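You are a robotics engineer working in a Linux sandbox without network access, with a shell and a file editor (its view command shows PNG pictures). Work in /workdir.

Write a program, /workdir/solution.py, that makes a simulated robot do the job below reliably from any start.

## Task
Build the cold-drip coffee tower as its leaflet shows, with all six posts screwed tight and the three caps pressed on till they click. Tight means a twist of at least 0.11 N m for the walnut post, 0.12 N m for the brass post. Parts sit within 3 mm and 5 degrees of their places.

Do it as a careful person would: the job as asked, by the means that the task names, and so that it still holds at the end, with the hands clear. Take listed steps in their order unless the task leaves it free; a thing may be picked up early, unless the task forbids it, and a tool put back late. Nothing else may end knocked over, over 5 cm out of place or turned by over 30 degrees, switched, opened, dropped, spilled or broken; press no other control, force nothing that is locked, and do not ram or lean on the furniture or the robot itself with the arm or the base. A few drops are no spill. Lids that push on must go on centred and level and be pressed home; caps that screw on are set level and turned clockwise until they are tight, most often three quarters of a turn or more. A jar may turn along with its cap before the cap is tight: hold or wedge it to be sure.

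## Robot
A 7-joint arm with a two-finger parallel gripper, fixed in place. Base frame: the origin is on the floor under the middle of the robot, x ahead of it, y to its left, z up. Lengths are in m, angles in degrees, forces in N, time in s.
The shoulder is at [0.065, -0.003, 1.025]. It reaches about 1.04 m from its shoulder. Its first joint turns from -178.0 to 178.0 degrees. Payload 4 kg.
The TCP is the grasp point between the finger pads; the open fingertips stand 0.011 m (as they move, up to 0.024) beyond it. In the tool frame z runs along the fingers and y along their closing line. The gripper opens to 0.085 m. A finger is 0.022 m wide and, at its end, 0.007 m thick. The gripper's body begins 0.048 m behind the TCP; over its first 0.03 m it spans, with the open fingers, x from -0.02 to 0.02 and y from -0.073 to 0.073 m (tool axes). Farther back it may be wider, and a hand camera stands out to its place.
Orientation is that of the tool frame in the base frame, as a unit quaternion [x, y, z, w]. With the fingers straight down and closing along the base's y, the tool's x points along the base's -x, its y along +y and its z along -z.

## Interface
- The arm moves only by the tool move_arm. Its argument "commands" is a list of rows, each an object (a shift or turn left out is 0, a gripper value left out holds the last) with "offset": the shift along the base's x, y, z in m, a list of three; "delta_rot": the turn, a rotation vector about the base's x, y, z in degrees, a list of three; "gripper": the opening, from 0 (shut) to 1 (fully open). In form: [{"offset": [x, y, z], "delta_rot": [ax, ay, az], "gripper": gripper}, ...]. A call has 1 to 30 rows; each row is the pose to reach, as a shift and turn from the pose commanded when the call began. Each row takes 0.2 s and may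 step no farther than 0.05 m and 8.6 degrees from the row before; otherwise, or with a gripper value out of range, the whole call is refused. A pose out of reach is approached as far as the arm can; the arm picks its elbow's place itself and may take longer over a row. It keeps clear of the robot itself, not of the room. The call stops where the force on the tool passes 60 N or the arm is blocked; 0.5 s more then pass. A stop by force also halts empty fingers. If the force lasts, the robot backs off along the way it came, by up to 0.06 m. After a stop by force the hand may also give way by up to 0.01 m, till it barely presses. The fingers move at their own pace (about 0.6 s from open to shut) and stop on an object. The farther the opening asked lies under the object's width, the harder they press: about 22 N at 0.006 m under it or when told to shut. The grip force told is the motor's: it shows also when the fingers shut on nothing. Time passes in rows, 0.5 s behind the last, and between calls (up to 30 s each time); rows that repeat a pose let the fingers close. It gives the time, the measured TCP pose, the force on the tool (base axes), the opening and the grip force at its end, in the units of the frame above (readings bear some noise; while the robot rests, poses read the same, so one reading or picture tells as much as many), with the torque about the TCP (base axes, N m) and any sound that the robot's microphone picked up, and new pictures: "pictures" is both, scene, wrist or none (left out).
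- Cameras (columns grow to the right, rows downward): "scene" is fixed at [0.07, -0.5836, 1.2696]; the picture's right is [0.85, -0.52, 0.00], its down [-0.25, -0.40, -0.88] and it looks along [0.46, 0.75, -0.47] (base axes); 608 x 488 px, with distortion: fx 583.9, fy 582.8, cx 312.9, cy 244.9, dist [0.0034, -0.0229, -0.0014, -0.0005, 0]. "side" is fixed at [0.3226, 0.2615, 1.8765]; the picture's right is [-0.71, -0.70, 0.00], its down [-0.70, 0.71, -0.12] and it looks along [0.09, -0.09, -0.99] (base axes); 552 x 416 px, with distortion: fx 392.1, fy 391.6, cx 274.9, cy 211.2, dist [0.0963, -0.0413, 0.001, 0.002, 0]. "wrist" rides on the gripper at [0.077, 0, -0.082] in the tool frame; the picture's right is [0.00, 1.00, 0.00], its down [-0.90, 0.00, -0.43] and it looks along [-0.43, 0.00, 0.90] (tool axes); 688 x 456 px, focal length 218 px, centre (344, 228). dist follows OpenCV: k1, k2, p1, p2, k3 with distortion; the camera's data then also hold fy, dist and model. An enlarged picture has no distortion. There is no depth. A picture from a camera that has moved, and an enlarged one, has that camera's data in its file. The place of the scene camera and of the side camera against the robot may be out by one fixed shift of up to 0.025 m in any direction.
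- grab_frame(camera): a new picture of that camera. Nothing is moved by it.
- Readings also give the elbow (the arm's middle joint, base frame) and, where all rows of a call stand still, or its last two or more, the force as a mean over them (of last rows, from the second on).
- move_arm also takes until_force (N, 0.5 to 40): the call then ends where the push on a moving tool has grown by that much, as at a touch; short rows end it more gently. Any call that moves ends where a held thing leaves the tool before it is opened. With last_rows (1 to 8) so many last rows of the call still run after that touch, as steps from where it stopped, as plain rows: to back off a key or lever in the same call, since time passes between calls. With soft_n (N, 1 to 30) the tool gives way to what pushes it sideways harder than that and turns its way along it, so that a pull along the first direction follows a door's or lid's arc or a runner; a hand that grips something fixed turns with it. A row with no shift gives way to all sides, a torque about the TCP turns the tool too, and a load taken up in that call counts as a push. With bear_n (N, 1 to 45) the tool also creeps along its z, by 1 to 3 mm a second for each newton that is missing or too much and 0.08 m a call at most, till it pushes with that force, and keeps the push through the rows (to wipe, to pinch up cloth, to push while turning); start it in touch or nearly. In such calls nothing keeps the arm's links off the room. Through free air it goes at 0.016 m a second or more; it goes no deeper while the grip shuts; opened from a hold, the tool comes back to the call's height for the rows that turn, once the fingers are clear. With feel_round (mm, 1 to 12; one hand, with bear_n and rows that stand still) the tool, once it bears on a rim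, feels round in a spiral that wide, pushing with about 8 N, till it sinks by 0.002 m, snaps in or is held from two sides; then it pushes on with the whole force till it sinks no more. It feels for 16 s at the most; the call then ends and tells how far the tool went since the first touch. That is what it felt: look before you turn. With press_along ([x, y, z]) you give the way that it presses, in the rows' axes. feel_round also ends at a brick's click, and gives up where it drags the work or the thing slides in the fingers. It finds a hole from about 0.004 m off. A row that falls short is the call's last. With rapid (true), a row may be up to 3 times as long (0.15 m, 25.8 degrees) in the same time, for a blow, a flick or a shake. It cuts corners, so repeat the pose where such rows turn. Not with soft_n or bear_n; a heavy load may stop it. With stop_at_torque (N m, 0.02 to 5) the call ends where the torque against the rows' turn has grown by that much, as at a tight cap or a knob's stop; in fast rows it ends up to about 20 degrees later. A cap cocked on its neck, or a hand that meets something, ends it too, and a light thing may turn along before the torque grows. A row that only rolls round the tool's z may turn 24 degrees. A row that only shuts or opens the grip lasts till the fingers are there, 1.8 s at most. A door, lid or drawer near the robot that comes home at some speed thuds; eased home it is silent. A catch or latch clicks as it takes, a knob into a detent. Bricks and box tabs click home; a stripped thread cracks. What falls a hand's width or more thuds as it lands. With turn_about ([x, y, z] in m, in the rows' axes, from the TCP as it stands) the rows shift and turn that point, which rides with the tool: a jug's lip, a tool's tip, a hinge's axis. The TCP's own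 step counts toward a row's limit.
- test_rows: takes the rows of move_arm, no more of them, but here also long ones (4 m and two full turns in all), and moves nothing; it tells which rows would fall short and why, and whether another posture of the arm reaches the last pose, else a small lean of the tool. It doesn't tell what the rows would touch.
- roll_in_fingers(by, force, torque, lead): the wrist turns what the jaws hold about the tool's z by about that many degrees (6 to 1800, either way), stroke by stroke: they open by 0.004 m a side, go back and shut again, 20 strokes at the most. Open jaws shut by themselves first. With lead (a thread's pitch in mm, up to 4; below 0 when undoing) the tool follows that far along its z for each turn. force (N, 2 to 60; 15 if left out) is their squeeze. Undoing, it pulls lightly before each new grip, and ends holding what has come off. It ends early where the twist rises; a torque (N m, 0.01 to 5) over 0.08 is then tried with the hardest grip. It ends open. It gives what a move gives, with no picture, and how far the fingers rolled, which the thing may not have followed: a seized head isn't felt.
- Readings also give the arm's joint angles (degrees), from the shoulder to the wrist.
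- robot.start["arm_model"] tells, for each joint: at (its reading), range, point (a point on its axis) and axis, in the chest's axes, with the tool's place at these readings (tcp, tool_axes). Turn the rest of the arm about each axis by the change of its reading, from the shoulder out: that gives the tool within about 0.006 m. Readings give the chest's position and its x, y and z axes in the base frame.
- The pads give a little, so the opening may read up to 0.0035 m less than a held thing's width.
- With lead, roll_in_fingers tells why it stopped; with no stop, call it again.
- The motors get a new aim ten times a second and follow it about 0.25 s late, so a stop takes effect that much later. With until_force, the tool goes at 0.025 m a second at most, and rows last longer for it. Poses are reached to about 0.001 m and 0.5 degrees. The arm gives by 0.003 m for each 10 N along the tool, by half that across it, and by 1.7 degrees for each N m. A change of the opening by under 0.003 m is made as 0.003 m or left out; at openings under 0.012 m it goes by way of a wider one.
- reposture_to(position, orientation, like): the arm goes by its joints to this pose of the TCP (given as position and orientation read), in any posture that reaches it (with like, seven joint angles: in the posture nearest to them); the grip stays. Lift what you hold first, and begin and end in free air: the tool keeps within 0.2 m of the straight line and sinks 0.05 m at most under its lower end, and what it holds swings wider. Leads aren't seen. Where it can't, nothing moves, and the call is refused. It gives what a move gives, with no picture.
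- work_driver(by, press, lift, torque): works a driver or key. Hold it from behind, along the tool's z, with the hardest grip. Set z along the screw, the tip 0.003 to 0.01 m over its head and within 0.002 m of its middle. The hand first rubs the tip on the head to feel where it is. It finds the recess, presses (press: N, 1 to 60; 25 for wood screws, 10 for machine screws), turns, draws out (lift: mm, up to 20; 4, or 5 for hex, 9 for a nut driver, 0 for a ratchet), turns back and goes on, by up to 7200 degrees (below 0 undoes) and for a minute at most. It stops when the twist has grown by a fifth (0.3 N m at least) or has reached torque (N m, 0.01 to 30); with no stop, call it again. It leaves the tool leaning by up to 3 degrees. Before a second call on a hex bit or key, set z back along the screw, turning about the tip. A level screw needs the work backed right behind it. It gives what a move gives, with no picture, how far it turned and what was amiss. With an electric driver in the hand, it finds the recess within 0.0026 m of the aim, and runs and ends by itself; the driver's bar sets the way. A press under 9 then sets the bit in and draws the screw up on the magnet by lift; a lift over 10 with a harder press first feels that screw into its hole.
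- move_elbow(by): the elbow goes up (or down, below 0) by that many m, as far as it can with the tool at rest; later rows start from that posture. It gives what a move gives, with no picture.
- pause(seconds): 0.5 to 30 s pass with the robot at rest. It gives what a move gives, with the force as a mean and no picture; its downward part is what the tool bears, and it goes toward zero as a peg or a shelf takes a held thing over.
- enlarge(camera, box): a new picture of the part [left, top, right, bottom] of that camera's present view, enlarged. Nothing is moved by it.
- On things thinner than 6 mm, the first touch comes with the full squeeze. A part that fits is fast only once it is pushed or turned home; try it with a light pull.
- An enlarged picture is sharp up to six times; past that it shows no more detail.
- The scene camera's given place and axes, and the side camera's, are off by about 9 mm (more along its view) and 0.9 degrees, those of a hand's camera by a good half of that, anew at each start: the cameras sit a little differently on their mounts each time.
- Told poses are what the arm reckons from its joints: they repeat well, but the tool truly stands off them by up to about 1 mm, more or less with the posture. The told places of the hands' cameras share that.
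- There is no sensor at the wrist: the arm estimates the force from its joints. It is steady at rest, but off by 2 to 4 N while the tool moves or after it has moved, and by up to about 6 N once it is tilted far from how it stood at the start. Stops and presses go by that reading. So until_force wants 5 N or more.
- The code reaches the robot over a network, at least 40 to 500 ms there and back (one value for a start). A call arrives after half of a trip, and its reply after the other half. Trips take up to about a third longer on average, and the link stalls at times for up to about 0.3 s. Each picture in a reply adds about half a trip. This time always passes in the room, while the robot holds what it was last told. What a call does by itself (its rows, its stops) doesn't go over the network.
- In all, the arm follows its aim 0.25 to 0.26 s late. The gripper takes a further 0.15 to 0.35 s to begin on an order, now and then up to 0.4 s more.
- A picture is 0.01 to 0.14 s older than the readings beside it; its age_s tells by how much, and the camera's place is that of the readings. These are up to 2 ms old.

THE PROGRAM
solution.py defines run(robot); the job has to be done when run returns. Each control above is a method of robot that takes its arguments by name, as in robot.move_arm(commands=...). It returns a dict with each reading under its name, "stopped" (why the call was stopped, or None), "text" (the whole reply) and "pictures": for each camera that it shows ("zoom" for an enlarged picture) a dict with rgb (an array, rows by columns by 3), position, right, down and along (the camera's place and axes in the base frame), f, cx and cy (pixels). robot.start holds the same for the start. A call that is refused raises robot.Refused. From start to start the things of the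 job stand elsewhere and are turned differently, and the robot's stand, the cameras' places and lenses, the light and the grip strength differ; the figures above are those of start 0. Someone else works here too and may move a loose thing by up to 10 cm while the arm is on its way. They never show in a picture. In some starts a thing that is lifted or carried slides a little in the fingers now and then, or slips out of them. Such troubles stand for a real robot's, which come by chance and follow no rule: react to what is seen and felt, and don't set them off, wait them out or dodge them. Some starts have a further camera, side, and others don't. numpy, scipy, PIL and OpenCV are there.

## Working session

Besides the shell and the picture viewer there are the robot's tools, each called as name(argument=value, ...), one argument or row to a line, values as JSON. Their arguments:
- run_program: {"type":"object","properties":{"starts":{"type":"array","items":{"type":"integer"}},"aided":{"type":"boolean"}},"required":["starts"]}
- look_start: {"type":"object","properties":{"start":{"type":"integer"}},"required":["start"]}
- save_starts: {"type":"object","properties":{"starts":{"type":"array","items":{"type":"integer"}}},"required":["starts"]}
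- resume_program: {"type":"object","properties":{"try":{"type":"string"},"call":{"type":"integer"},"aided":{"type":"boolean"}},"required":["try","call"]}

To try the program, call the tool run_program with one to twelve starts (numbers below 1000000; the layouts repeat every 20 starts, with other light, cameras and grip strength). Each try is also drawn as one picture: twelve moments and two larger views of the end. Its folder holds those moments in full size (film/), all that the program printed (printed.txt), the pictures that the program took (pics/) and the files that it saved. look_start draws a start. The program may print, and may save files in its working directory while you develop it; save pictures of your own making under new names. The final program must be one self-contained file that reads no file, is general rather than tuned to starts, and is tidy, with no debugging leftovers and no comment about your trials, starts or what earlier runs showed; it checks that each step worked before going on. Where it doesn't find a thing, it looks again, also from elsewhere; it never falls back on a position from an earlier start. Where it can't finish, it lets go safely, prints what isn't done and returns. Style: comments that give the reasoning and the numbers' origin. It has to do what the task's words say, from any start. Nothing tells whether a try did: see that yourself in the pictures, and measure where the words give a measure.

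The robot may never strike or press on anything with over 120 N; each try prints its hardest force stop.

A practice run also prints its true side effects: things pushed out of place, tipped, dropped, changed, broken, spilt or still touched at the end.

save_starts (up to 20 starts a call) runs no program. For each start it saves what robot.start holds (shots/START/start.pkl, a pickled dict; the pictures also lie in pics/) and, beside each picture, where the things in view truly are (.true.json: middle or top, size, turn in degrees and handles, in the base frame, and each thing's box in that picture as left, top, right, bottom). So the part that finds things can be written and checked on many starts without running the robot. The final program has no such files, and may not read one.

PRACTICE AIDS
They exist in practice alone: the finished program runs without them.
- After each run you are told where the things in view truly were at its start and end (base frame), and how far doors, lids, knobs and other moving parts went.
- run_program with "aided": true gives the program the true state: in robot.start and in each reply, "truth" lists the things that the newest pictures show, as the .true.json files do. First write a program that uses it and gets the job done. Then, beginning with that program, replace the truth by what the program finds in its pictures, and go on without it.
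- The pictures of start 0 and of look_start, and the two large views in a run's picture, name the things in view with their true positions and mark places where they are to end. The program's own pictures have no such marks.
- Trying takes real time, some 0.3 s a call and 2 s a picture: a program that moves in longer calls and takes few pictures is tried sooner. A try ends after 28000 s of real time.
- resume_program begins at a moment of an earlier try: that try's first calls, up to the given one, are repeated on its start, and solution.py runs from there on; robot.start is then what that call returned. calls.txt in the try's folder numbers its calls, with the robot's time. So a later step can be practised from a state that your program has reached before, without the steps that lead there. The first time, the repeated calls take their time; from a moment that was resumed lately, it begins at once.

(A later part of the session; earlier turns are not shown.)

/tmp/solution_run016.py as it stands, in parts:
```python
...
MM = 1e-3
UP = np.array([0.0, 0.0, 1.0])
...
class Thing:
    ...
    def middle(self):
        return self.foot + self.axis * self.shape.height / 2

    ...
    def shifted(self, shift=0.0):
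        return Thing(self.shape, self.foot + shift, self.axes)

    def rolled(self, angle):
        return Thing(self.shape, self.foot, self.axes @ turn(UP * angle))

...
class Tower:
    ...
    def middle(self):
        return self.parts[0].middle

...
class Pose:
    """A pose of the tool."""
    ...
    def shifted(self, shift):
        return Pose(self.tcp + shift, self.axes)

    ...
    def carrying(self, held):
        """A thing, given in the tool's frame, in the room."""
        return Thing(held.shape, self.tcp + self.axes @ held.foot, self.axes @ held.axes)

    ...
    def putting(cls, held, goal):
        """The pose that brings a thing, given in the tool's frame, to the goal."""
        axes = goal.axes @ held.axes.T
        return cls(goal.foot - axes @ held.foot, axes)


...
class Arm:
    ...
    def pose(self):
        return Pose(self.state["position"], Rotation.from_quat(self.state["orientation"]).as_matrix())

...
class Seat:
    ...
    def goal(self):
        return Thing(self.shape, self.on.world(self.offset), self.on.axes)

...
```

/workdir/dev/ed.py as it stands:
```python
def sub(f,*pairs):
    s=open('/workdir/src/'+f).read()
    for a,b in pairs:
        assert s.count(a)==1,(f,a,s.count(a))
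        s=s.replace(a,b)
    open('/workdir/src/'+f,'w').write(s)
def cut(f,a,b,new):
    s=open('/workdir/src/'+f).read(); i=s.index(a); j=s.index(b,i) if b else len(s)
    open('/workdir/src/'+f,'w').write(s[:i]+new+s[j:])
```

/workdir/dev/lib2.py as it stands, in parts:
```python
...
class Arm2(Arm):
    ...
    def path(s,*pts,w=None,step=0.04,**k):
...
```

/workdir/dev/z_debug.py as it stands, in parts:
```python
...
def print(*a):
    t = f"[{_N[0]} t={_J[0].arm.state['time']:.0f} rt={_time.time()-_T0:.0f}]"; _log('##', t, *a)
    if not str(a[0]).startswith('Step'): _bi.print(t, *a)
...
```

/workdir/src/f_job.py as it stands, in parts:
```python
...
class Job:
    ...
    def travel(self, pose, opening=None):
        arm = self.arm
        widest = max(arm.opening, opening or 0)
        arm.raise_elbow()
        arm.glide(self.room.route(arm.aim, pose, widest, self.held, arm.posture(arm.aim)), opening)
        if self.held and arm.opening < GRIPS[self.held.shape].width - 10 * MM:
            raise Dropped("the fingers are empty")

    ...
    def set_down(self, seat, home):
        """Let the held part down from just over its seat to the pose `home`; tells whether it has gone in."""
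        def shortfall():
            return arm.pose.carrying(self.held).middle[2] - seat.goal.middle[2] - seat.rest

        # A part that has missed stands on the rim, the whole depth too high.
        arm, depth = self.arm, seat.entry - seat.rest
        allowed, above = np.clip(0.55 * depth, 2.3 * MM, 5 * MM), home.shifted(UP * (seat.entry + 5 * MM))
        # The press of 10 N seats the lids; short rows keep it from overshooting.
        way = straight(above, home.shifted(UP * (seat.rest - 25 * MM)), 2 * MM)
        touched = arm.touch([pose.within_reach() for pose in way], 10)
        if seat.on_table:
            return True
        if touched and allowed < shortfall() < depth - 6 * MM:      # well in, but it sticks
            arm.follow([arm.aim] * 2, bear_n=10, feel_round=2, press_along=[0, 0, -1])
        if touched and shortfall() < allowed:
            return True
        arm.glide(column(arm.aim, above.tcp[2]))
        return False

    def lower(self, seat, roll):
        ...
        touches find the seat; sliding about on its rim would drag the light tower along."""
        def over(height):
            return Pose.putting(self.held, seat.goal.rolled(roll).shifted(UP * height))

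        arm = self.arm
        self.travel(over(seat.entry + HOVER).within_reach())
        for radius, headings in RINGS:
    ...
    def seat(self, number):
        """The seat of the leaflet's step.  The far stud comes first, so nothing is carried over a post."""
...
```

```bash
cd /workdir; cat > /tmp/e2.py <<'EOF'
import sys; sys.path.insert(0,'dev')
from ed import *
sub('f_job.py',
('''        """Let the held part down from just over its seat to the pose `home`; tells whether it has gone in."""
        def shortfall():
            return arm.pose.carrying(self.held).middle[2] - seat.goal.middle[2] - seat.rest

        # A part that has missed stands on the rim, the whole depth too high.
        arm, depth = self.arm, seat.entry - seat.rest
        allowed, above = np.clip(0.55 * depth, 2.3 * MM, 5 * MM), home.shifted(UP * (seat.entry + 5 * MM))
        # The press of 10 N seats the lids; short rows keep it from overshooting.
''','''        """Let the held part down from just over its seat to the pose `home`; tells whether it went in."""
        arm, depth = self.arm, seat.entry - seat.rest

        def shortfall():
            return arm.pose.carrying(self.held).middle[2] - seat.goal.middle[2] - seat.rest

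        # A part that has missed stands on the rim, the whole depth too high.
        allowed = np.clip(0.55 * depth, 2.3 * MM, 5 * MM)
        above = home.shifted(UP * (seat.entry + 5 * MM))
        # The press of 10 N seats the lids; short rows keep it from overshooting.
'''),
('''        def over(height):
            return Pose.putting(self.held, seat.goal.rolled(roll).shifted(UP * height))

        arm = self.arm
        self.travel(''','''        arm = self.arm

        def over(height):
            return Pose.putting(self.held, seat.goal.rolled(roll).shifted(UP * height))

        self.travel('''))
EOF
python /tmp/e2.py; sh dev/mk.sh; awk 'length>110' solution.py; diff /tmp/solution_run016.py solution.py; python -m pyflakes solution.py 2>&1 | head; cp solution.py /tmp/solution_run019.py; rm -rf /tmp/src_run019; cp -r src /tmp/src_run019
```

```text
1906 solution.py
198a199,200
>     size_doubt = 0.02       # as a share of its size: the half millimetre by which blur shifts an edge
> 
271c273
<     shape = BASE
---
>     shape, size_doubt = BASE, 0.002     # it is ten times as tall as a small part
462,463c464,465
<     a pixel.  With `calibrate` the camera's mount is adjusted too.  Sizes count as 2 % unsure, or
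<     a tenth of a millimetre of blur would be read as a millimetre of distance."""
---
>     a pixel.  With `calibrate` the camera's mount is adjusted too.  Sizes count as a little unsure,
>     or a tenth of a millimetre of blur would be read as a millimetre of distance."""
484c486,487
<                 rows[:, sizes.start + i] = 0.02 * (world * (points - thing.middle)).sum(1) * (not calibrate)
---
>                 if not calibrate:
>                     rows[:, sizes.start + i] = thing.size_doubt * (world * (points - thing.middle)).sum(1)
1388a1392,1394
> # Radius in mm and headings of the touches round a seat.  Their spacing is within the parts' play of
> # 1.2 mm or more, and they begin along the camera's line of sight, where a picture tells least.
> RINGS = [(0, []), (1.2, [180, 0, 120, 300, 240, 60]), (2.1, [150, 330, 210, 30, 90, 270])]
1646a1653,1674
>     def set_down(self, seat, home):
>         """Let the held part down from just over its seat to the pose `home`; tells whether it went in."""
>         arm, depth = self.arm, seat.entry - seat.rest
> 
>         def shortfall():
>             return arm.pose.carrying(self.held).middle[2] - seat.goal.middle[2] - seat.rest
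> 
>         # A part that has missed stands on the rim, the whole depth too high.
>         allowed = np.clip(0.55 * depth, 2.3 * MM, 5 * MM)
>         above = home.shifted(UP * (seat.entry + 5 * MM))
>         # The press of 10 N seats the lids; short rows keep it from overshooting.
>         way = straight(above, home.shifted(UP * (seat.rest - 25 * MM)), 2 * MM)
>         touched = arm.touch([pose.within_reach() for pose in way], 10)
>         if seat.on_table:
>             return True
>         if touched and allowed < shortfall() < depth - 6 * MM:      # well in, but it sticks
>             arm.follow([arm.aim] * 2, bear_n=10, feel_round=2, press_along=[0, 0, -1])
>         if touched and shortfall() < allowed:
>             return True
>         arm.glide(column(arm.aim, above.tcp[2]))
>         return False
> 
1648c1676,1677
<         """Carry the held part over its seat and let it down till it rests there."""
---
>         """Carry the held part over its seat and put it in.  Where sight alone misses, rings of
>         touches find the seat; sliding about on its rim would drag the light tower along."""
1654,1658d1682
<         def shortfall():
<             return arm.pose.carrying(self.held).middle[2] - seat.goal.middle[2] - seat.rest
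< 
<         # A part that has missed stands on the rim, its whole entry too high.
<         allowed = np.clip(0.55 * (seat.entry - seat.rest), 2.3 * MM, 5 * MM)
1660c1684
<         for attempt in range(3):
---
>         for radius, headings in RINGS:
1664,1671c1688,1689
<             # The press of 10 N seats the lids; short rows keep it from overshooting.
<             way = straight(over(seat.entry + 5 * MM), over(seat.rest - 25 * MM), 2 * MM)
<             touched = arm.touch([pose.within_reach() for pose in way], 10)
<             if seat.on_table:
<                 return
<             if touched and attempt and shortfall() > allowed:
<                 arm.follow([arm.aim] * 2, bear_n=10, feel_round=3, press_along=[0, 0, -1])
<             if touched and shortfall() < allowed:
---
>             ring = radius * MM * level(heading_of(arm.pose.axes[:, 0]) + np.array(headings))
>             if any(self.set_down(seat, over(0).shifted(aside)) for aside in [0, *ring]):
python3.13: No module named pyflakes
```

run_program(
  starts=[120,121,122,123,126,128,131,132,135,136,137,138],
)

```text
start 120: the program ran to its end; ended at 1798 s after 373 calls; force stops 0; side effects: none; picture: runs/019_start120/film.png
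truly, at the start (base frame, m): tower base middle [0.52, 0.2, 0.767], turned -90.0 degrees; ring shelf middle [0.468, 0.01, 0.771], turned -90.0 degrees; ring shelf middle [0.64, 0.01, 0.771], turned -90.0 degrees; blue-banded beaker middle [0.521, 0.634, 0.785], turned 168.0 degrees; beaker lid middle [0.44, -0.113, 0.766], turned -90.0 degrees; steel filter cup middle [0.585, 0.345, 0.793], turned -90.0 degrees; drip screen middle [0.53, -0.113, 0.799], turned -90.0 degrees; amber water jar middle [0.585, 0.42, 0.805], turned -90.0 degrees; jar lid middle [0.397, -0.201, 0.766], turned -18.0 degrees; walnut post middle [0.415, 0.515, 0.823], turned -90.0 degrees; brass post middle [0.48, 0.515, 0.819], turned -90.0 degrees; post cap middle [0.672, 0.278, 0.76], turned -72.0 degrees; walnut post middle [0.415, 0.455, 0.823], turned -90.0 degrees; brass post middle [0.48, 0.455, 0.819], turned -90.0 degrees; post cap middle [0.505, 0.356, 0.768], turned -28.0 degrees; walnut post middle [0.415, 0.395, 0.823], turned -90.0 degrees
truly, at the end (base frame, m): tower base middle [0.52, 0.199, 0.767], turned -90.0 degrees; ring shelf middle [0.521, 0.2, 0.885], turned -90.0 degrees; ring shelf middle [0.521, 0.199, 1.0], turned -90.0 degrees; blue-banded beaker middle [0.521, 0.199, 0.807], turned 153.0 degrees; beaker lid middle [0.522, 0.198, 0.843], turned -90.0 degrees; steel filter cup middle [0.52, 0.2, 0.899], turned -135.0 degrees; drip screen middle [0.52, 0.199, 0.91], turned -47.0 degrees; amber water jar middle [0.521, 0.199, 1.012], turned -105.0 degrees; jar lid middle [0.522, 0.2, 1.069], turned 42.0 degrees; walnut post middle [0.49, 0.147, 0.837], turned -120.0 degrees; brass post middle [0.49, 0.147, 0.951], turned -142.0 degrees; post cap middle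 [0.49, 0.147, 1.016], turned -89.0 degrees; walnut post middle [0.49, 0.252, 0.837], turned -101.0 degrees; brass post middle [0.49, 0.252, 0.951], turned -127.0 degrees; post cap middle [0.49, 0.252, 1.016], turned -89.0 degrees; walnut post middle [0.581, 0.2, 0.837], turned -108.0 degrees
Step 1 of 17 is done: beaker.
Step 2 of 17 is done: beaker lid.
Step 3 of 17 is done: walnut post.
Step 4 of 17 is done: walnut post.
Step 5 of 17 is done: walnut post.
Step 6 of 17 is done: shelf.
  the part slipped out of the fingers
Step 7 of 17 is done: filter cup.
Step 8 of 17 is done: drip screen.
Step 9 of 17 is done: brass post.
Step 10 of 17 is done: brass post.
Step 11 of 17 is done: brass post.
Step 12 of 17 is done: shelf.
Step 13 of 17 is done: cap.
Step 14 of 17 is done: cap.
Step 15 of 17 is done: cap.
Step 16 of 17 is done: jar.
Step 17 of 17 is done: jar lid.
The tower is built.

start 121: the program ran to its end; ended at 1584 s after 339 calls; force stops 0; side effects: none; picture: runs/019_start121/film.png
truly, at the start (base frame, m): tower base middle [0.57, 0.25, 0.767], turned -90.0 degrees; ring shelf middle [0.518, 0.06, 0.771], turned -90.0 degrees; ring shelf middle [0.69, 0.06, 0.771], turned -90.0 degrees; blue-banded beaker middle [0.618, 0.681, 0.785], turned 13.0 degrees; beaker lid middle [0.49, -0.063, 0.766], turned -90.0 degrees; steel filter cup middle [0.635, 0.395, 0.793], turned -90.0 degrees; drip screen middle [0.58, -0.063, 0.799], turned -90.0 degrees; amber water jar middle [0.635, 0.47, 0.805], turned -90.0 degrees; jar lid middle [0.675, -0.063, 0.774], turned -90.0 degrees; walnut post middle [0.465, 0.565, 0.823], turned -90.0 degrees; brass post middle [0.53, 0.565, 0.819], turned -90.0 degrees; post cap middle [0.719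, 0.228, 0.76], turned 79.0 degrees; walnut post middle [0.465, 0.505, 0.823], turned -90.0 degrees; brass post middle [0.53, 0.505, 0.819], turned -90.0 degrees; post cap middle [0.515, 0.39, 0.768], turned 0.0 degrees; walnut post middle [0.465, 0.445, 0.823], turned -90.0 degrees
truly, at the end (base frame, m): tower base middle [0.57, 0.25, 0.767], turned -90.0 degrees; ring shelf middle [0.571, 0.25, 0.885], turned -90.0 degrees; ring shelf middle [0.571, 0.25, 1.0], turned -90.0 degrees; blue-banded beaker middle [0.57, 0.25, 0.807], turned 73.0 degrees; beaker lid middle [0.57, 0.249, 0.843], turned -90.0 degrees; steel filter cup middle [0.572, 0.25, 0.899], turned -120.0 degrees; drip screen middle [0.571, 0.249, 0.91], turned -60.0 degrees; amber water jar middle [0.572, 0.25, 1.012], turned -104.0 degrees; jar lid middle [0.571, 0.25, 1.069], turned -59.0 degrees; walnut post middle [0.54, 0.197, 0.837], turned -99.0 degrees; brass post middle [0.54, 0.197, 0.951], turned -126.0 degrees; post cap middle [0.54, 0.197, 1.016], turned 80.0 degrees; walnut post middle [0.54, 0.302, 0.837], turned -52.0 degrees; brass post middle [0.54, 0.302, 0.951], turned -118.0 degrees; post cap middle [0.631, 0.25, 1.016], turned -45.0 degrees; walnut post middle [0.631, 0.25, 0.837], turned -101.0 degrees
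Step 1 of 17 is done: beaker.
Step 2 of 17 is done: beaker lid.
Step 3 of 17 is done: walnut post.
Step 4 of 17 is done: walnut post.
Step 5 of 17 is done: walnut post.
Step 6 of 17 is done: shelf.
Step 7 of 17 is done: filter cup.
Step 8 of 17 is done: drip screen.
Step 9 of 17 is done: brass post.
Step 10 of 17 is done: brass post.
Step 11 of 17 is done: brass post.
Step 12 of 17 is done: shelf.
Step 13 of 17 is done: cap.
Step 14 of 17 is done: cap.
Step 15 of 17 is done: cap.
Step 16 of 17 is done: jar.
Step 17 of 17 is done: jar lid.
The tower is built.

start 122: the program ran to its end; ended at 1568 s after 347 calls; force stops 0; side effects: none; picture: runs/019_start122/film.png
truly, at the start (base frame, m): tower base middle [0.57, 0.2, 0.767], turned -90.0 degrees; ring shelf middle [0.518, 0.01, 0.771], turned -90.0 degrees; ring shelf middle [0.69, 0.01, 0.771], turned -90.0 degrees; blue-banded beaker middle [0.654, 0.632, 0.785], turned -22.0 degrees; beaker lid middle [0.49, -0.113, 0.766], turned -90.0 degrees; steel filter cup middle [0.635, 0.345, 0.793], turned -90.0 degrees; drip screen middle [0.58, -0.113, 0.799], turned -90.0 degrees; amber water jar middle [0.635, 0.42, 0.805], turned -90.0 degrees; jar lid middle [0.675, -0.113, 0.774], turned -90.0 degrees; walnut post middle [0.465, 0.515, 0.823], turned -90.0 degrees; brass post middle [0.53, 0.515, 0.819], turned -90.0 degrees; post cap middle [0.438, 0.241, 0.76], turned 114.0 degrees; walnut post middle [0.465, 0.455, 0.823], turned -90.0 degrees; brass post middle [0.53, 0.455, 0.819], turned -90.0 degrees; post cap middle [0.522, 0.312, 0.768], turned 55.0 degrees; walnut post middle [0.465, 0.395, 0.823], turned -90.0 degrees
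truly, at the end (base frame, m): tower base middle [0.57, 0.2, 0.767], turned -90.0 degrees; ring shelf middle [0.57, 0.2, 0.885], turned -90.0 degrees; ring shelf middle [0.571, 0.2, 1.0], turned -89.0 degrees; blue-banded beaker middle [0.57, 0.2, 0.807], turned -112.0 degrees; beaker lid middle [0.57, 0.2, 0.843], turned -105.0 degrees; steel filter cup middle [0.571, 0.2, 0.899], turned -135.0 degrees; drip screen middle [0.571, 0.2, 0.91], turned -45.0 degrees; amber water jar middle [0.571, 0.2, 1.012], turned -104.0 degrees; jar lid middle [0.57, 0.2, 1.069], turned -59.0 degrees; walnut post middle [0.54, 0.147, 0.837], turned -113.0 degrees; brass post middle [0.54, 0.147, 0.951], turned -137.0 degrees; post cap middle [0.631, 0.2, 1.016], turned 8.0 degrees; walnut post middle [0.539, 0.253, 0.837], turned -144.0 degrees; brass post middle [0.539, 0.253, 0.951], turned -115.0 degrees; post cap middle [0.539, 0.253, 1.016], turned -20.0 degrees; walnut post middle [0.631, 0.2, 0.837], turned -113.0 degrees
Step 1 of 17 is done: beaker.
Step 2 of 17 is done: beaker lid.
Step 3 of 17 is done: walnut post.
Step 4 of 17 is done: walnut post.
Step 5 of 17 is done: walnut post.
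Step 6 of 17 is done: shelf.
Step 7 of 17 is done: filter cup.
Step 8 of 17 is done: drip screen.
Step 9 of 17 is done: brass post.
Step 10 of 17 is done: brass post.
Step 11 of 17 is done: brass post.
Step 12 of 17 is done: shelf.
Step 13 of 17 is done: cap.
Step 14 of 17 is done: cap.
Step 15 of 17 is done: cap.
Step 16 of 17 is done: jar.
Step 17 of 17 is done: jar lid.
The tower is built.

start 123: the program ran to its end; ended at 1702 s after 374 calls; force stops 0; side effects: none; picture: runs/019_start123/film.png
truly, at the start (base frame, m): tower base middle [0.62, 0.2, 0.767], turned -90.0 degrees; ring shelf middle [0.568, 0.01, 0.771], turned -90.0 degrees; ring shelf middle [0.74, 0.01, 0.771], turned -90.0 degrees; blue-banded beaker middle [0.685, 0.505, 0.793], turned -90.0 degrees; beaker lid middle [0.54, -0.113, 0.766], turned -90.0 degrees; steel filter cup middle [0.685, 0.345, 0.793], turned -90.0 degrees; drip screen middle [0.63, -0.113, 0.799], turned -90.0 degrees; amber water jar middle [0.685, 0.42, 0.805], turned -90.0 degrees; jar lid middle [0.725, -0.113, 0.774], turned -90.0 degrees; walnut post middle [0.515, 0.515, 0.823], turned -90.0 degrees; brass post middle [0.58, 0.515, 0.819], turned -90.0 degrees; post cap middle [0.491, 0.315, 0.768], turned 106.0 degrees; walnut post middle [0.515, 0.455, 0.823], turned -90.0 degrees; brass post middle [0.58, 0.455, 0.819], turned -90.0 degrees; post cap middle [0.569, 0.327, 0.768], turned 119.0 degrees; walnut post middle [0.515, 0.395, 0.823], turned -90.0 degrees
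truly, at the end (base frame, m): tower base middle [0.619, 0.2, 0.767], turned -90.0 degrees; ring shelf middle [0.62, 0.2, 0.885], turned -90.0 degrees; ring shelf middle [0.62, 0.199, 1.0], turned -90.0 degrees; blue-banded beaker middle [0.62, 0.2, 0.807], turned -135.0 degrees; beaker lid middle [0.62, 0.2, 0.843], turned -105.0 degrees; steel filter cup middle [0.62, 0.2, 0.899], turned -135.0 degrees; drip screen middle [0.619, 0.2, 0.91], turned -63.0 degrees; amber water jar middle [0.621, 0.199, 1.012], turned -104.0 degrees; jar lid middle [0.621, 0.199, 1.069], turned -59.0 degrees; walnut post middle [0.589, 0.147, 0.837], turned -113.0 degrees; brass post middle [0.589, 0.147, 0.951], turned -139.0 degrees; post cap middle [0.68, 0.2, 1.016], turned 92.0 degrees; walnut post middle [0.588, 0.252, 0.837], turned -144.0 degrees; brass post middle [0.588, 0.252, 0.951], turned -115.0 degrees; post cap middle [0.588, 0.252, 1.016], turned -12.0 degrees; walnut post middle [0.68, 0.2, 0.837], turned -122.0 degrees
Step 1 of 17 is done: beaker.
Step 2 of 17 is done: beaker lid.
Step 3 of 17 is done: walnut post.
Step 4 of 17 is done: walnut post.
Step 5 of 17 is done: walnut post.
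Step 6 of 17 is done: shelf.
Step 7 of 17 is done: filter cup.
Step 8 of 17 is done: drip screen.
Step 9 of 17 is done: brass post.
Step 10 of 17 is done: brass post.
Step 11 of 17 is done: brass post.
Step 12 of 17 is done: shelf.
Step 13 of 17 is done: cap.
  the cap is not where it was seen
Step 14 of 17 is done: cap.
Step 15 of 17 is done: cap.
Step 16 of 17 is done: jar.
Step 17 of 17 is done: jar lid.
The tower is built.

start 126: the program ran to its end; ended at 1694 s after 377 calls; force stops 0; side effects: none; picture: runs/019_start126/film.png
truly, at the start (base frame, m): tower base middle [0.57, 0.2, 0.767], turned -90.0 degrees; ring shelf middle [0.536, 0.011, 0.771], turned -90.0 degrees; ring shelf middle [0.708, 0.011, 0.771], turned -90.0 degrees; blue-banded beaker middle [0.766, 0.256, 0.785], turned 116.0 degrees; beaker lid middle [0.508, -0.112, 0.766], turned -90.0 degrees; steel filter cup middle [0.635, 0.345, 0.793], turned -90.0 degrees; drip screen middle [0.598, -0.112, 0.799], turned -90.0 degrees; amber water jar middle [0.635, 0.42, 0.805], turned -90.0 degrees; jar lid middle [0.693, -0.112, 0.774], turned -90.0 degrees; walnut post middle [0.465, 0.515, 0.823], turned -90.0 degrees; brass post middle [0.53, 0.515, 0.819], turned -90.0 degrees; post cap middle [0.443, 0.269, 0.76], turned -39.0 degrees; walnut post middle [0.465, 0.455, 0.823], turned -90.0 degrees; brass post middle [0.53, 0.455, 0.819], turned -90.0 degrees; post cap middle [0.515, 0.34, 0.768], turned 0.0 degrees; walnut post middle [0.465, 0.395, 0.823], turned -90.0 degrees
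truly, at the end (base frame, m): tower base middle [0.57, 0.2, 0.767], turned -89.0 degrees; ring shelf middle [0.57, 0.2, 0.885], turned -90.0 degrees; ring shelf middle [0.57, 0.2, 1.0], turned -89.0 degrees; blue-banded beaker middle [0.57, 0.201, 0.807], turned 117.0 degrees; beaker lid middle [0.571, 0.2, 0.843], turned -105.0 degrees; steel filter cup middle [0.57, 0.202, 0.899], turned -135.0 degrees; drip screen middle [0.569, 0.202, 0.91], turned -45.0 degrees; amber water jar middle [0.57, 0.2, 1.012], turned -104.0 degrees; jar lid middle [0.57, 0.2, 1.069], turned -59.0 degrees; walnut post middle [0.54, 0.147, 0.837], turned -114.0 degrees; brass post middle [0.54, 0.147, 0.951], turned -141.0 degrees; post cap middle [0.631, 0.201, 1.016], turned 73.0 degrees; walnut post middle [0.539, 0.253, 0.837], turned -149.0 degrees; brass post middle [0.539, 0.253, 0.951], turned -120.0 degrees; post cap middle [0.539, 0.253, 1.016], turned -45.0 degrees; walnut post middle [0.631, 0.201, 0.837], turned -117.0 degrees
Step 1 of 17 is done: beaker.
Step 2 of 17 is done: beaker lid.
Step 3 of 17 is done: walnut post.
Step 4 of 17 is done: walnut post.
Step 5 of 17 is done: walnut post.
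Step 6 of 17 is done: shelf.
Step 7 of 17 is done: filter cup.
Step 8 of 17 is done: drip screen.
Step 9 of 17 is done: brass post.
Step 10 of 17 is done: brass post.
Step 11 of 17 is done: brass post.
Step 12 of 17 is done: shelf.
Step 13 of 17 is done: cap.
Step 14 of 17 is done: cap.
Step 15 of 17 is done: cap.
Step 16 of 17 is done: jar.
Step 17 of 17 is done: jar lid.
The tower is built.

start 128: the program ran to its end; ended at 1673 s after 370 calls; force stops 0; side effects: none; picture: runs/019_start128/film.png
truly, at the start (base frame, m): tower base middle [0.57, 0.1, 0.767], turned -90.0 degrees; ring shelf middle [0.518, -0.09, 0.771], turned -90.0 degrees; ring shelf middle [0.69, -0.09, 0.771], turned -90.0 degrees; blue-banded beaker middle [0.605, 0.475, 0.79], turned 103.0 degrees; beaker lid middle [0.49, -0.213, 0.766], turned -90.0 degrees; steel filter cup middle [0.635, 0.245, 0.793], turned -90.0 degrees; drip screen middle [0.58, -0.213, 0.799], turned -90.0 degrees; amber water jar middle [0.635, 0.32, 0.805], turned -90.0 degrees; jar lid middle [0.761, 0.086, 0.766], turned 157.0 degrees; walnut post middle [0.465, 0.415, 0.823], turned -90.0 degrees; brass post middle [0.53, 0.415, 0.819], turned -90.0 degrees; post cap middle [0.723, 0.239, 0.76], turned -137.0 degrees; walnut post middle [0.465, 0.355, 0.823], turned -90.0 degrees; brass post middle [0.53, 0.355, 0.819], turned -90.0 degrees; post cap middle [0.515, 0.228, 0.768], turned 84.0 degrees; walnut post middle [0.465, 0.295, 0.823], turned -90.0 degrees
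truly, at the end (base frame, m): tower base middle [0.57, 0.1, 0.767], turned -89.0 degrees; ring shelf middle [0.571, 0.1, 0.885], turned -89.0 degrees; ring shelf middle [0.571, 0.1, 1.0], turned -90.0 degrees; blue-banded beaker middle [0.57, 0.1, 0.807], turned 43.0 degrees; beaker lid middle [0.571, 0.099, 0.843], turned -30.0 degrees; steel filter cup middle [0.571, 0.1, 0.899], turned -134.0 degrees; drip screen middle [0.57, 0.101, 0.91], turned -57.0 degrees; amber water jar middle [0.571, 0.1, 1.012], turned -104.0 degrees; jar lid middle [0.571, 0.099, 1.069], turned 173.0 degrees; walnut post middle [0.54, 0.047, 0.837], turned -113.0 degrees; brass post middle [0.54, 0.047, 0.951], turned -155.0 degrees; post cap middle [0.54, 0.047, 1.016], turned -153.0 degrees; walnut post middle [0.539, 0.152, 0.837], turned -151.0 degrees; brass post middle [0.539, 0.152, 0.951], turned -130.0 degrees; post cap middle [0.631, 0.101, 1.016], turned 26.0 degrees; walnut post middle [0.631, 0.101, 0.837], turned -115.0 degrees
Step 1 of 17 is done: beaker.
Step 2 of 17 is done: beaker lid.
Step 3 of 17 is done: walnut post.
Step 4 of 17 is done: walnut post.
Step 5 of 17 is done: walnut post.
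Step 6 of 17 is done: shelf.
Step 7 of 17 is done: filter cup.
  the drip screen is not where it was seen
Step 8 of 17 is done: drip screen.
Step 9 of 17 is done: brass post.
Step 10 of 17 is done: brass post.
Step 11 of 17 is done: brass post.
Step 12 of 17 is done: shelf.
Step 13 of 17 is done: cap.
Step 14 of 17 is done: cap.
Step 15 of 17 is done: cap.
Step 16 of 17 is done: jar.
Step 17 of 17 is done: jar lid.
The tower is built.

start 131: the program ran to its end; ended at 1811 s after 407 calls; force stops 0; side effects: none; picture: runs/019_start131/film.png
truly, at the start (base frame, m): tower base middle [0.57, 0.2, 0.767], turned -90.0 degrees; ring shelf middle [0.518, 0.01, 0.771], turned -90.0 degrees; ring shelf middle [0.69, 0.01, 0.771], turned -90.0 degrees; blue-banded beaker middle [0.637, 0.651, 0.785], turned -57.0 degrees; beaker lid middle [0.49, -0.113, 0.766], turned -90.0 degrees; steel filter cup middle [0.635, 0.345, 0.793], turned -90.0 degrees; drip screen middle [0.58, -0.113, 0.799], turned -90.0 degrees; amber water jar middle [0.635, 0.42, 0.805], turned -90.0 degrees; jar lid middle [0.675, -0.113, 0.774], turned -90.0 degrees; walnut post middle [0.465, 0.515, 0.823], turned -90.0 degrees; brass post middle [0.53, 0.515, 0.819], turned -90.0 degrees; post cap middle [0.736, 0.338, 0.76], turned -171.0 degrees; walnut post middle [0.465, 0.455, 0.823], turned -90.0 degrees; brass post middle [0.53, 0.455, 0.819], turned -90.0 degrees; post cap middle [0.515, 0.34, 0.768], turned 0.0 degrees; walnut post middle [0.465, 0.395, 0.823], turned -90.0 degrees
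truly, at the end (base frame, m): tower base middle [0.571, 0.2, 0.767], turned -90.0 degrees; ring shelf middle [0.571, 0.199, 0.885], turned -90.0 degrees; ring shelf middle [0.571, 0.199, 1.0], turned -90.0 degrees; blue-banded beaker middle [0.571, 0.2, 0.807], turned -147.0 degrees; beaker lid middle [0.572, 0.199, 0.843], turned -105.0 degrees; steel filter cup middle [0.572, 0.199, 0.899], turned -134.0 degrees; drip screen middle [0.571, 0.198, 0.91], turned -45.0 degrees; amber water jar middle [0.572, 0.199, 1.012], turned 167.0 degrees; jar lid middle [0.572, 0.199, 1.069], turned -60.0 degrees; walnut post middle [0.54, 0.147, 0.837], turned -115.0 degrees; brass post middle [0.54, 0.147, 0.951], turned -139.0 degrees; post cap middle [0.54, 0.147, 1.016], turned 174.0 degrees; walnut post middle [0.54, 0.253, 0.837], turned -114.0 degrees; brass post middle [0.54, 0.253, 0.951], turned -118.0 degrees; post cap middle [0.632, 0.2, 1.016], turned -44.0 degrees; walnut post middle [0.632, 0.2, 0.837], turned -113.0 degrees
Step 1 of 17 is done: beaker.
Step 2 of 17 is done: beaker lid.
Step 3 of 17 is done: walnut post.
Step 4 of 17 is done: walnut post.
Step 5 of 17 is done: walnut post.
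Step 6 of 17 is done: shelf.
Step 7 of 17 is done: filter cup.
Step 8 of 17 is done: drip screen.
Step 9 of 17 is done: brass post.
Step 10 of 17 is done: brass post.
Step 11 of 17 is done: brass post.
Step 12 of 17 is done: shelf.
Step 13 of 17 is done: cap.
Step 14 of 17 is done: cap.
Step 15 of 17 is done: cap.
  the part slipped out of the fingers
Step 16 of 17 is done: jar.
Step 17 of 17 is done: jar lid.
The tower is built.

start 132: the program ran to its end; ended at 1724 s after 383 calls; force stops 0; side effects: none; picture: runs/019_start132/film.png
truly, at the start (base frame, m): tower base middle [0.52, 0.1, 0.767], turned -90.0 degrees; ring shelf middle [0.468, -0.09, 0.771], turned -90.0 degrees; ring shelf middle [0.64, -0.09, 0.771], turned -90.0 degrees; blue-banded beaker middle [0.721, 0.325, 0.785], turned 86.0 degrees; beaker lid middle [0.44, -0.213, 0.766], turned -90.0 degrees; steel filter cup middle [0.585, 0.245, 0.793], turned -90.0 degrees; drip screen middle [0.53, -0.213, 0.799], turned -90.0 degrees; amber water jar middle [0.585, 0.32, 0.805], turned -90.0 degrees; jar lid middle [0.625, -0.213, 0.774], turned -90.0 degrees; walnut post middle [0.415, 0.415, 0.823], turned -90.0 degrees; brass post middle [0.48, 0.415, 0.819], turned -90.0 degrees; post cap middle [0.658, 0.278, 0.759], turned -80.0 degrees; walnut post middle [0.415, 0.355, 0.823], turned -90.0 degrees; brass post middle [0.48, 0.355, 0.819], turned -90.0 degrees; post cap middle [0.461, 0.227, 0.768], turned -123.0 degrees; walnut post middle [0.415, 0.295, 0.823], turned -90.0 degrees
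truly, at the end (base frame, m): tower base middle [0.519, 0.099, 0.767], turned -90.0 degrees; ring shelf middle [0.52, 0.099, 0.885], turned -89.0 degrees; ring shelf middle [0.52, 0.099, 1.0], turned -90.0 degrees; blue-banded beaker middle [0.52, 0.099, 0.807], turned 71.0 degrees; beaker lid middle [0.52, 0.099, 0.843], turned -30.0 degrees; steel filter cup middle [0.52, 0.099, 0.899], turned -134.0 degrees; drip screen middle [0.52, 0.099, 0.91], turned -44.0 degrees; amber water jar middle [0.521, 0.099, 1.012], turned -105.0 degrees; jar lid middle [0.521, 0.099, 1.069], turned -60.0 degrees; walnut post middle [0.489, 0.046, 0.837], turned -114.0 degrees; brass post middle [0.489, 0.046, 0.951], turned -153.0 degrees; post cap middle [0.489, 0.046, 1.016], turned -18.0 degrees; walnut post middle [0.489, 0.152, 0.837], turned -144.0 degrees; brass post middle [0.489, 0.152, 0.951], turned -131.0 degrees; post cap middle [0.58, 0.1, 1.016], turned 178.0 degrees; walnut post middle [0.58, 0.1, 0.837], turned -114.0 degrees
Step 1 of 17 is done: beaker.
Step 2 of 17 is done: beaker lid.
Step 3 of 17 is done: walnut post.
Step 4 of 17 is done: walnut post.
Step 5 of 17 is done: walnut post.
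Step 6 of 17 is done: shelf.
Step 7 of 17 is done: filter cup.
Step 8 of 17 is done: drip screen.
Step 9 of 17 is done: brass post.
Step 10 of 17 is done: brass post.
Step 11 of 17 is done: brass post.
Step 12 of 17 is done: shelf.
Step 13 of 17 is done: cap.
Step 14 of 17 is done: cap.
Step 15 of 17 is done: cap.
Step 16 of 17 is done: jar.
Step 17 of 17 is done: jar lid.
The tower is built.

start 135: the program ran to its end; ended at 1708 s after 388 calls; force stops 0; side effects: none; picture: runs/019_start135/film.png
truly, at the start (base frame, m): tower base middle [0.62, 0.15, 0.767], turned -90.0 degrees; ring shelf middle [0.568, -0.04, 0.771], turned -90.0 degrees; ring shelf middle [0.74, -0.04, 0.771], turned -90.0 degrees; blue-banded beaker middle [0.824, 0.294, 0.785], turned 9.0 degrees; beaker lid middle [0.54, -0.163, 0.766], turned -90.0 degrees; steel filter cup middle [0.685, 0.295, 0.793], turned -90.0 degrees; drip screen middle [0.63, -0.163, 0.799], turned -90.0 degrees; amber water jar middle [0.685, 0.37, 0.805], turned -90.0 degrees; jar lid middle [0.725, -0.163, 0.774], turned -90.0 degrees; walnut post middle [0.515, 0.465, 0.823], turned -90.0 degrees; brass post middle [0.58, 0.465, 0.819], turned -90.0 degrees; post cap middle [0.761, 0.346, 0.76], turned -45.0 degrees; walnut post middle [0.515, 0.405, 0.823], turned -90.0 degrees; brass post middle [0.58, 0.405, 0.819], turned -90.0 degrees; post cap middle [0.565, 0.29, 0.768], turned 0.0 degrees; walnut post middle [0.515, 0.345, 0.823], turned -90.0 degrees
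truly, at the end (base frame, m): tower base middle [0.62, 0.15, 0.767], turned -90.0 degrees; ring shelf middle [0.621, 0.151, 0.885], turned -90.0 degrees; ring shelf middle [0.621, 0.15, 1.0], turned -90.0 degrees; blue-banded beaker middle [0.62, 0.15, 0.807], turned 8.0 degrees; beaker lid middle [0.621, 0.15, 0.843], turned -30.0 degrees; steel filter cup middle [0.621, 0.151, 0.899], turned -134.0 degrees; drip screen middle [0.62, 0.151, 0.91], turned -60.0 degrees; amber water jar middle [0.622, 0.15, 1.012], turned -104.0 degrees; jar lid middle [0.622, 0.15, 1.069], turned -60.0 degrees; walnut post middle [0.589, 0.097, 0.837], turned -114.0 degrees; brass post middle [0.589, 0.097, 0.951], turned -135.0 degrees; post cap middle [0.589, 0.097, 1.016], turned -60.0 degrees; walnut post middle [0.589, 0.203, 0.837], turned -144.0 degrees; brass post middle [0.589, 0.203, 0.951], turned -127.0 degrees; post cap middle [0.681, 0.15, 1.016], turned -59.0 degrees; walnut post middle [0.681, 0.15, 0.837], turned -112.0 degrees
  the beaker is not where it was seen
Step 1 of 17 is done: beaker.
Step 2 of 17 is done: beaker lid.
Step 3 of 17 is done: walnut post.
Step 4 of 17 is done: walnut post.
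Step 5 of 17 is done: walnut post.
Step 6 of 17 is done: shelf.
Step 7 of 17 is done: filter cup.
Step 8 of 17 is done: drip screen.
Step 9 of 17 is done: brass post.
Step 10 of 17 is done: brass post.
Step 11 of 17 is done: brass post.
Step 12 of 17 is done: shelf.
Step 13 of 17 is done: cap.
Step 14 of 17 is done: cap.
Step 15 of 17 is done: cap.
Step 16 of 17 is done: jar.
Step 17 of 17 is done: jar lid.
The tower is built.

start 136: the program ran to its end; ended at 1556 s after 343 calls; force stops 0; side effects: none; picture: runs/019_start136/film.png
truly, at the start (base frame, m): tower base middle [0.52, 0.25, 0.767], turned -90.0 degrees; ring shelf middle [0.468, 0.06, 0.771], turned -90.0 degrees; ring shelf middle [0.64, 0.06, 0.771], turned -90.0 degrees; blue-banded beaker middle [0.604, 0.675, 0.785], turned -179.0 degrees; beaker lid middle [0.44, -0.063, 0.766], turned -90.0 degrees; steel filter cup middle [0.585, 0.395, 0.793], turned -90.0 degrees; drip screen middle [0.53, -0.063, 0.799], turned -90.0 degrees; amber water jar middle [0.585, 0.47, 0.805], turned -90.0 degrees; jar lid middle [0.395, -0.171, 0.766], turned 45.0 degrees; walnut post middle [0.415, 0.565, 0.823], turned -90.0 degrees; brass post middle [0.48, 0.565, 0.819], turned -90.0 degrees; post cap middle [0.377, 0.293, 0.76], turned 136.0 degrees; walnut post middle [0.415, 0.505, 0.823], turned -90.0 degrees; brass post middle [0.48, 0.505, 0.819], turned -90.0 degrees; post cap middle [0.465, 0.39, 0.768], turned 0.0 degrees; walnut post middle [0.415, 0.445, 0.823], turned -90.0 degrees
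truly, at the end (base frame, m): tower base middle [0.52, 0.25, 0.767], turned -90.0 degrees; ring shelf middle [0.52, 0.25, 0.885], turned -90.0 degrees; ring shelf middle [0.521, 0.25, 1.0], turned -89.0 degrees; blue-banded beaker middle [0.521, 0.25, 0.807], turned -134.0 degrees; beaker lid middle [0.522, 0.249, 0.843], turned -89.0 degrees; steel filter cup middle [0.521, 0.25, 0.899], turned -120.0 degrees; drip screen middle [0.52, 0.251, 0.91], turned -46.0 degrees; amber water jar middle [0.521, 0.25, 1.012], turned -104.0 degrees; jar lid middle [0.521, 0.25, 1.069], turned 107.0 degrees; walnut post middle [0.49, 0.197, 0.837], turned -99.0 degrees; brass post middle [0.49, 0.197, 0.951], turned -137.0 degrees; post cap middle [0.581, 0.25, 1.016], turned 46.0 degrees; walnut post middle [0.49, 0.303, 0.837], turned -85.0 degrees; brass post middle [0.49, 0.303, 0.951], turned -114.0 degrees; post cap middle [0.49, 0.303, 1.016], turned -45.0 degrees; walnut post middle [0.581, 0.25, 0.837], turned -101.0 degrees
Step 1 of 17 is done: beaker.
Step 2 of 17 is done: beaker lid.
Step 3 of 17 is done: walnut post.
Step 4 of 17 is done: walnut post.
Step 5 of 17 is done: walnut post.
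Step 6 of 17 is done: shelf.
Step 7 of 17 is done: filter cup.
Step 8 of 17 is done: drip screen.
Step 9 of 17 is done: brass post.
Step 10 of 17 is done: brass post.
Step 11 of 17 is done: brass post.
Step 12 of 17 is done: shelf.
Step 13 of 17 is done: cap.
Step 14 of 17 is done: cap.
Step 15 of 17 is done: cap.
Step 16 of 17 is done: jar.
Step 17 of 17 is done: jar lid.
The tower is built.

start 137: the program ran to its end; ended at 1669 s after 366 calls; force stops 0; side effects: none; picture: runs/019_start137/film.png
truly, at the start (base frame, m): tower base middle [0.62, 0.15, 0.767], turned -90.0 degrees; ring shelf middle [0.568, -0.04, 0.771], turned -90.0 degrees; ring shelf middle [0.74, -0.04, 0.771], turned -90.0 degrees; blue-banded beaker middle [0.619, 0.554, 0.785], turned -3.0 degrees; beaker lid middle [0.54, -0.163, 0.766], turned -90.0 degrees; steel filter cup middle [0.685, 0.295, 0.793], turned -90.0 degrees; drip screen middle [0.63, -0.163, 0.799], turned -90.0 degrees; amber water jar middle [0.685, 0.37, 0.805], turned -90.0 degrees; jar lid middle [0.509, -0.253, 0.766], turned 75.0 degrees; walnut post middle [0.515, 0.465, 0.823], turned -90.0 degrees; brass post middle [0.58, 0.465, 0.819], turned -90.0 degrees; post cap middle [0.504, 0.085, 0.76], turned 10.0 degrees; walnut post middle [0.515, 0.405, 0.823], turned -90.0 degrees; brass post middle [0.58, 0.405, 0.819], turned -90.0 degrees; post cap middle [0.565, 0.29, 0.768], turned 0.0 degrees; walnut post middle [0.515, 0.345, 0.823], turned -90.0 degrees
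truly, at the end (base frame, m): tower base middle [0.619, 0.15, 0.767], turned -89.0 degrees; ring shelf middle [0.619, 0.149, 0.885], turned -89.0 degrees; ring shelf middle [0.62, 0.15, 1.0], turned -89.0 degrees; blue-banded beaker middle [0.62, 0.15, 0.807], turned -16.0 degrees; beaker lid middle [0.62, 0.15, 0.843], turned -29.0 degrees; steel filter cup middle [0.62, 0.15, 0.899], turned -133.0 degrees; drip screen middle [0.618, 0.15, 0.91], turned -53.0 degrees; amber water jar middle [0.619, 0.15, 1.012], turned -104.0 degrees; jar lid middle [0.619, 0.151, 1.069], turned 120.0 degrees; walnut post middle [0.589, 0.097, 0.837], turned -119.0 degrees; brass post middle [0.589, 0.097, 0.951], turned -141.0 degrees; post cap middle [0.68, 0.151, 1.016], turned 42.0 degrees; walnut post middle [0.588, 0.202, 0.837], turned -143.0 degrees; brass post middle [0.588, 0.202, 0.951], turned -135.0 degrees; post cap middle [0.588, 0.202, 1.016], turned -59.0 degrees; walnut post middle [0.68, 0.151, 0.837], turned -113.0 degrees
Step 1 of 17 is done: beaker.
Step 2 of 17 is done: beaker lid.
Step 3 of 17 is done: walnut post.
Step 4 of 17 is done: walnut post.
Step 5 of 17 is done: walnut post.
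Step 6 of 17 is done: shelf.
Step 7 of 17 is done: filter cup.
  the drip screen is not where it was seen
Step 8 of 17 is done: drip screen.
Step 9 of 17 is done: brass post.
Step 10 of 17 is done: brass post.
Step 11 of 17 is done: brass post.
Step 12 of 17 is done: shelf.
Step 13 of 17 is done: cap.
Step 14 of 17 is done: cap.
Step 15 of 17 is done: cap.
Step 16 of 17 is done: jar.
Step 17 of 17 is done: jar lid.
The tower is built.

start 138: the program ran to its end; ended at 1720 s after 375 calls; force stops 0; side effects: none; picture: runs/019_start138/film.png
truly, at the start (base frame, m): tower base middle [0.52, 0.15, 0.767], turned -90.0 degrees; ring shelf middle [0.468, -0.04, 0.771], turned -90.0 degrees; ring shelf middle [0.64, -0.04, 0.771], turned -90.0 degrees; blue-banded beaker middle [0.634, 0.576, 0.785], turned -140.0 degrees; beaker lid middle [0.44, -0.163, 0.766], turned -90.0 degrees; steel filter cup middle [0.585, 0.295, 0.793], turned -90.0 degrees; drip screen middle [0.53, -0.163, 0.799], turned -90.0 degrees; amber water jar middle [0.585, 0.37, 0.805], turned -90.0 degrees; jar lid middle [0.625, -0.163, 0.774], turned -90.0 degrees; walnut post middle [0.415, 0.465, 0.823], turned -90.0 degrees; brass post middle [0.48, 0.465, 0.819], turned -90.0 degrees; post cap middle [0.7, 0.327, 0.76], turned 90.0 degrees; walnut post middle [0.415, 0.405, 0.823], turned -90.0 degrees; brass post middle [0.48, 0.405, 0.819], turned -90.0 degrees; post cap middle [0.465, 0.29, 0.768], turned 0.0 degrees; walnut post middle [0.415, 0.345, 0.823], turned -90.0 degrees
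truly, at the end (base frame, m): tower base middle [0.52, 0.151, 0.767], turned -90.0 degrees; ring shelf middle [0.52, 0.151, 0.885], turned -91.0 degrees; ring shelf middle [0.521, 0.15, 1.0], turned -90.0 degrees; blue-banded beaker middle [0.521, 0.15, 0.807], turned -140.0 degrees; beaker lid middle [0.521, 0.15, 0.843], turned -30.0 degrees; steel filter cup middle [0.521, 0.151, 0.899], turned -136.0 degrees; drip screen middle [0.52, 0.151, 0.91], turned -61.0 degrees; amber water jar middle [0.522, 0.151, 1.012], turned -104.0 degrees; jar lid middle [0.522, 0.15, 1.069], turned -56.0 degrees; walnut post middle [0.489, 0.098, 0.837], turned -115.0 degrees; brass post middle [0.489, 0.098, 0.951], turned -140.0 degrees; post cap middle [0.489, 0.098, 1.016], turned 76.0 degrees; walnut post middle [0.49, 0.204, 0.837], turned -102.0 degrees; brass post middle [0.49, 0.204, 0.951], turned -120.0 degrees; post cap middle [0.581, 0.15, 1.016], turned -45.0 degrees; walnut post middle [0.581, 0.15, 0.837], turned -114.0 degrees
Step 1 of 17 is done: beaker.
Step 2 of 17 is done: beaker lid.
Step 3 of 17 is done: walnut post.
Step 4 of 17 is done: walnut post.
Step 5 of 17 is done: walnut post.
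Step 6 of 17 is done: shelf.
Step 7 of 17 is done: filter cup.
Step 8 of 17 is done: drip screen.
Step 9 of 17 is done: brass post.
Step 10 of 17 is done: brass post.
Step 11 of 17 is done: brass post.
Step 12 of 17 is done: shelf.
Step 13 of 17 is done: cap.
Step 14 of 17 is done: cap.
Step 15 of 17 is done: cap.
Step 16 of 17 is done: jar.
  the jar lid is not where it was seen
Step 17 of 17 is done: jar lid.
The tower is built.
```

```bash
cd /workdir; ls runs/019_start120/film; cat dev/pv.py; python - <<'EOF'
import cv2,glob
f=sorted(glob.glob('/workdir/runs/019_start120/film/*'))
for x in f[-4:]: print(x,cv2.imread(x).shape if x.endswith(('png','jpg')) else '')
print(cv2.imread('/workdir/runs/019_start120/film.png').shape)
EOF
```

```text
00_0s.png
01_30s.png
02_90s.png
03_172s.png
04_229s.png
05_290s.png
06_488s.png
07_660s.png
08_846s.png
09_1066s.png
10_1454s.png
11_1798s.png
import sys,cv2,glob,numpy as np
ims=[]
for a in sys.argv[1:]:
    if '_' in a: d='/workdir/runs/'+a; continue
    lo,hi=map(int,(a+'-'+a).split('-')[:2])
    for n,f in zip([int(l.split()[0]) for l in open(d+'/calls.txt') if 'enlarge' in l],sorted(glob.glob(d+'/pics/*_zoom.png'))):
        if lo<=n<=hi:
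            im=cv2.imread(f); cv2.putText(im,f'{d[-3:]} call {n}',(5,25),0,0.8,(0,255,255),2); ims.append(im)
cols=3 if len(ims)!=4 else 2; w=620
ims=[cv2.resize(i,(w,int(w*0.663)),interpolation=cv2.INTER_AREA) for i in ims]
while len(ims)%cols: ims.append(ims[0]*0)
cv2.imwrite('/workdir/pics/a.png',np.vstack([np.hstack(ims[i:i+cols]) for i in range(0,len(ims),cols)]))
/workdir/runs/019_start120/film/08_846s.png (400, 640, 3)
/workdir/runs/019_start120/film/09_1066s.png (400, 640, 3)
/workdir/runs/019_start120/film/10_1454s.png (400, 640, 3)
/workdir/runs/019_start120/film/11_1798s.png (400, 640, 3)
(1000, 1280, 3)
```

View /workdir/runs/019_start131/film.png

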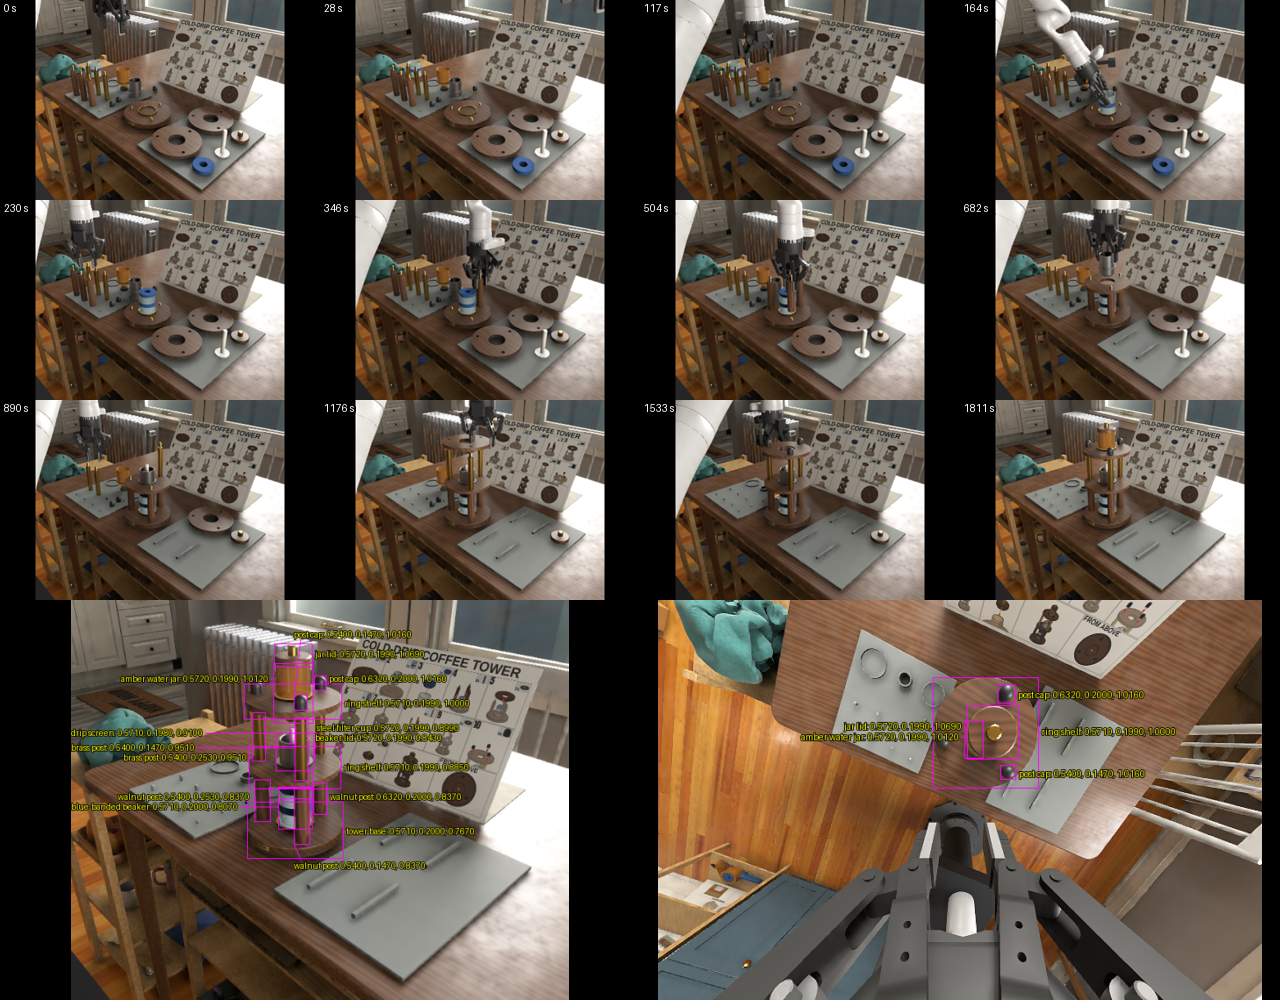

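```bash
cd /workdir; cat > dev/ends.py <<'EOF'
import cv2,glob,sys,numpy as np
ims=[]
for d in sorted(glob.glob(f'/workdir/runs/{sys.argv[1]}_*')):
    im=cv2.imread(sorted(glob.glob(d+'/film/*.png'))[-1])[0:300,170:470]
    im=cv2.resize(im,(450,450),interpolation=cv2.INTER_CUBIC); cv2.putText(im,d[-3:],(5,440),0,1,(0,255,255),2); ims.append(im)
while len(ims)%4: ims.append(ims[0]*0)
cv2.imwrite('/workdir/pics/ends.png',np.vstack([np.hstack(ims[i:i+4]) for i in range(0,len(ims),4)]))
EOF
python dev/ends.py 019
```

```text
(no output)
```

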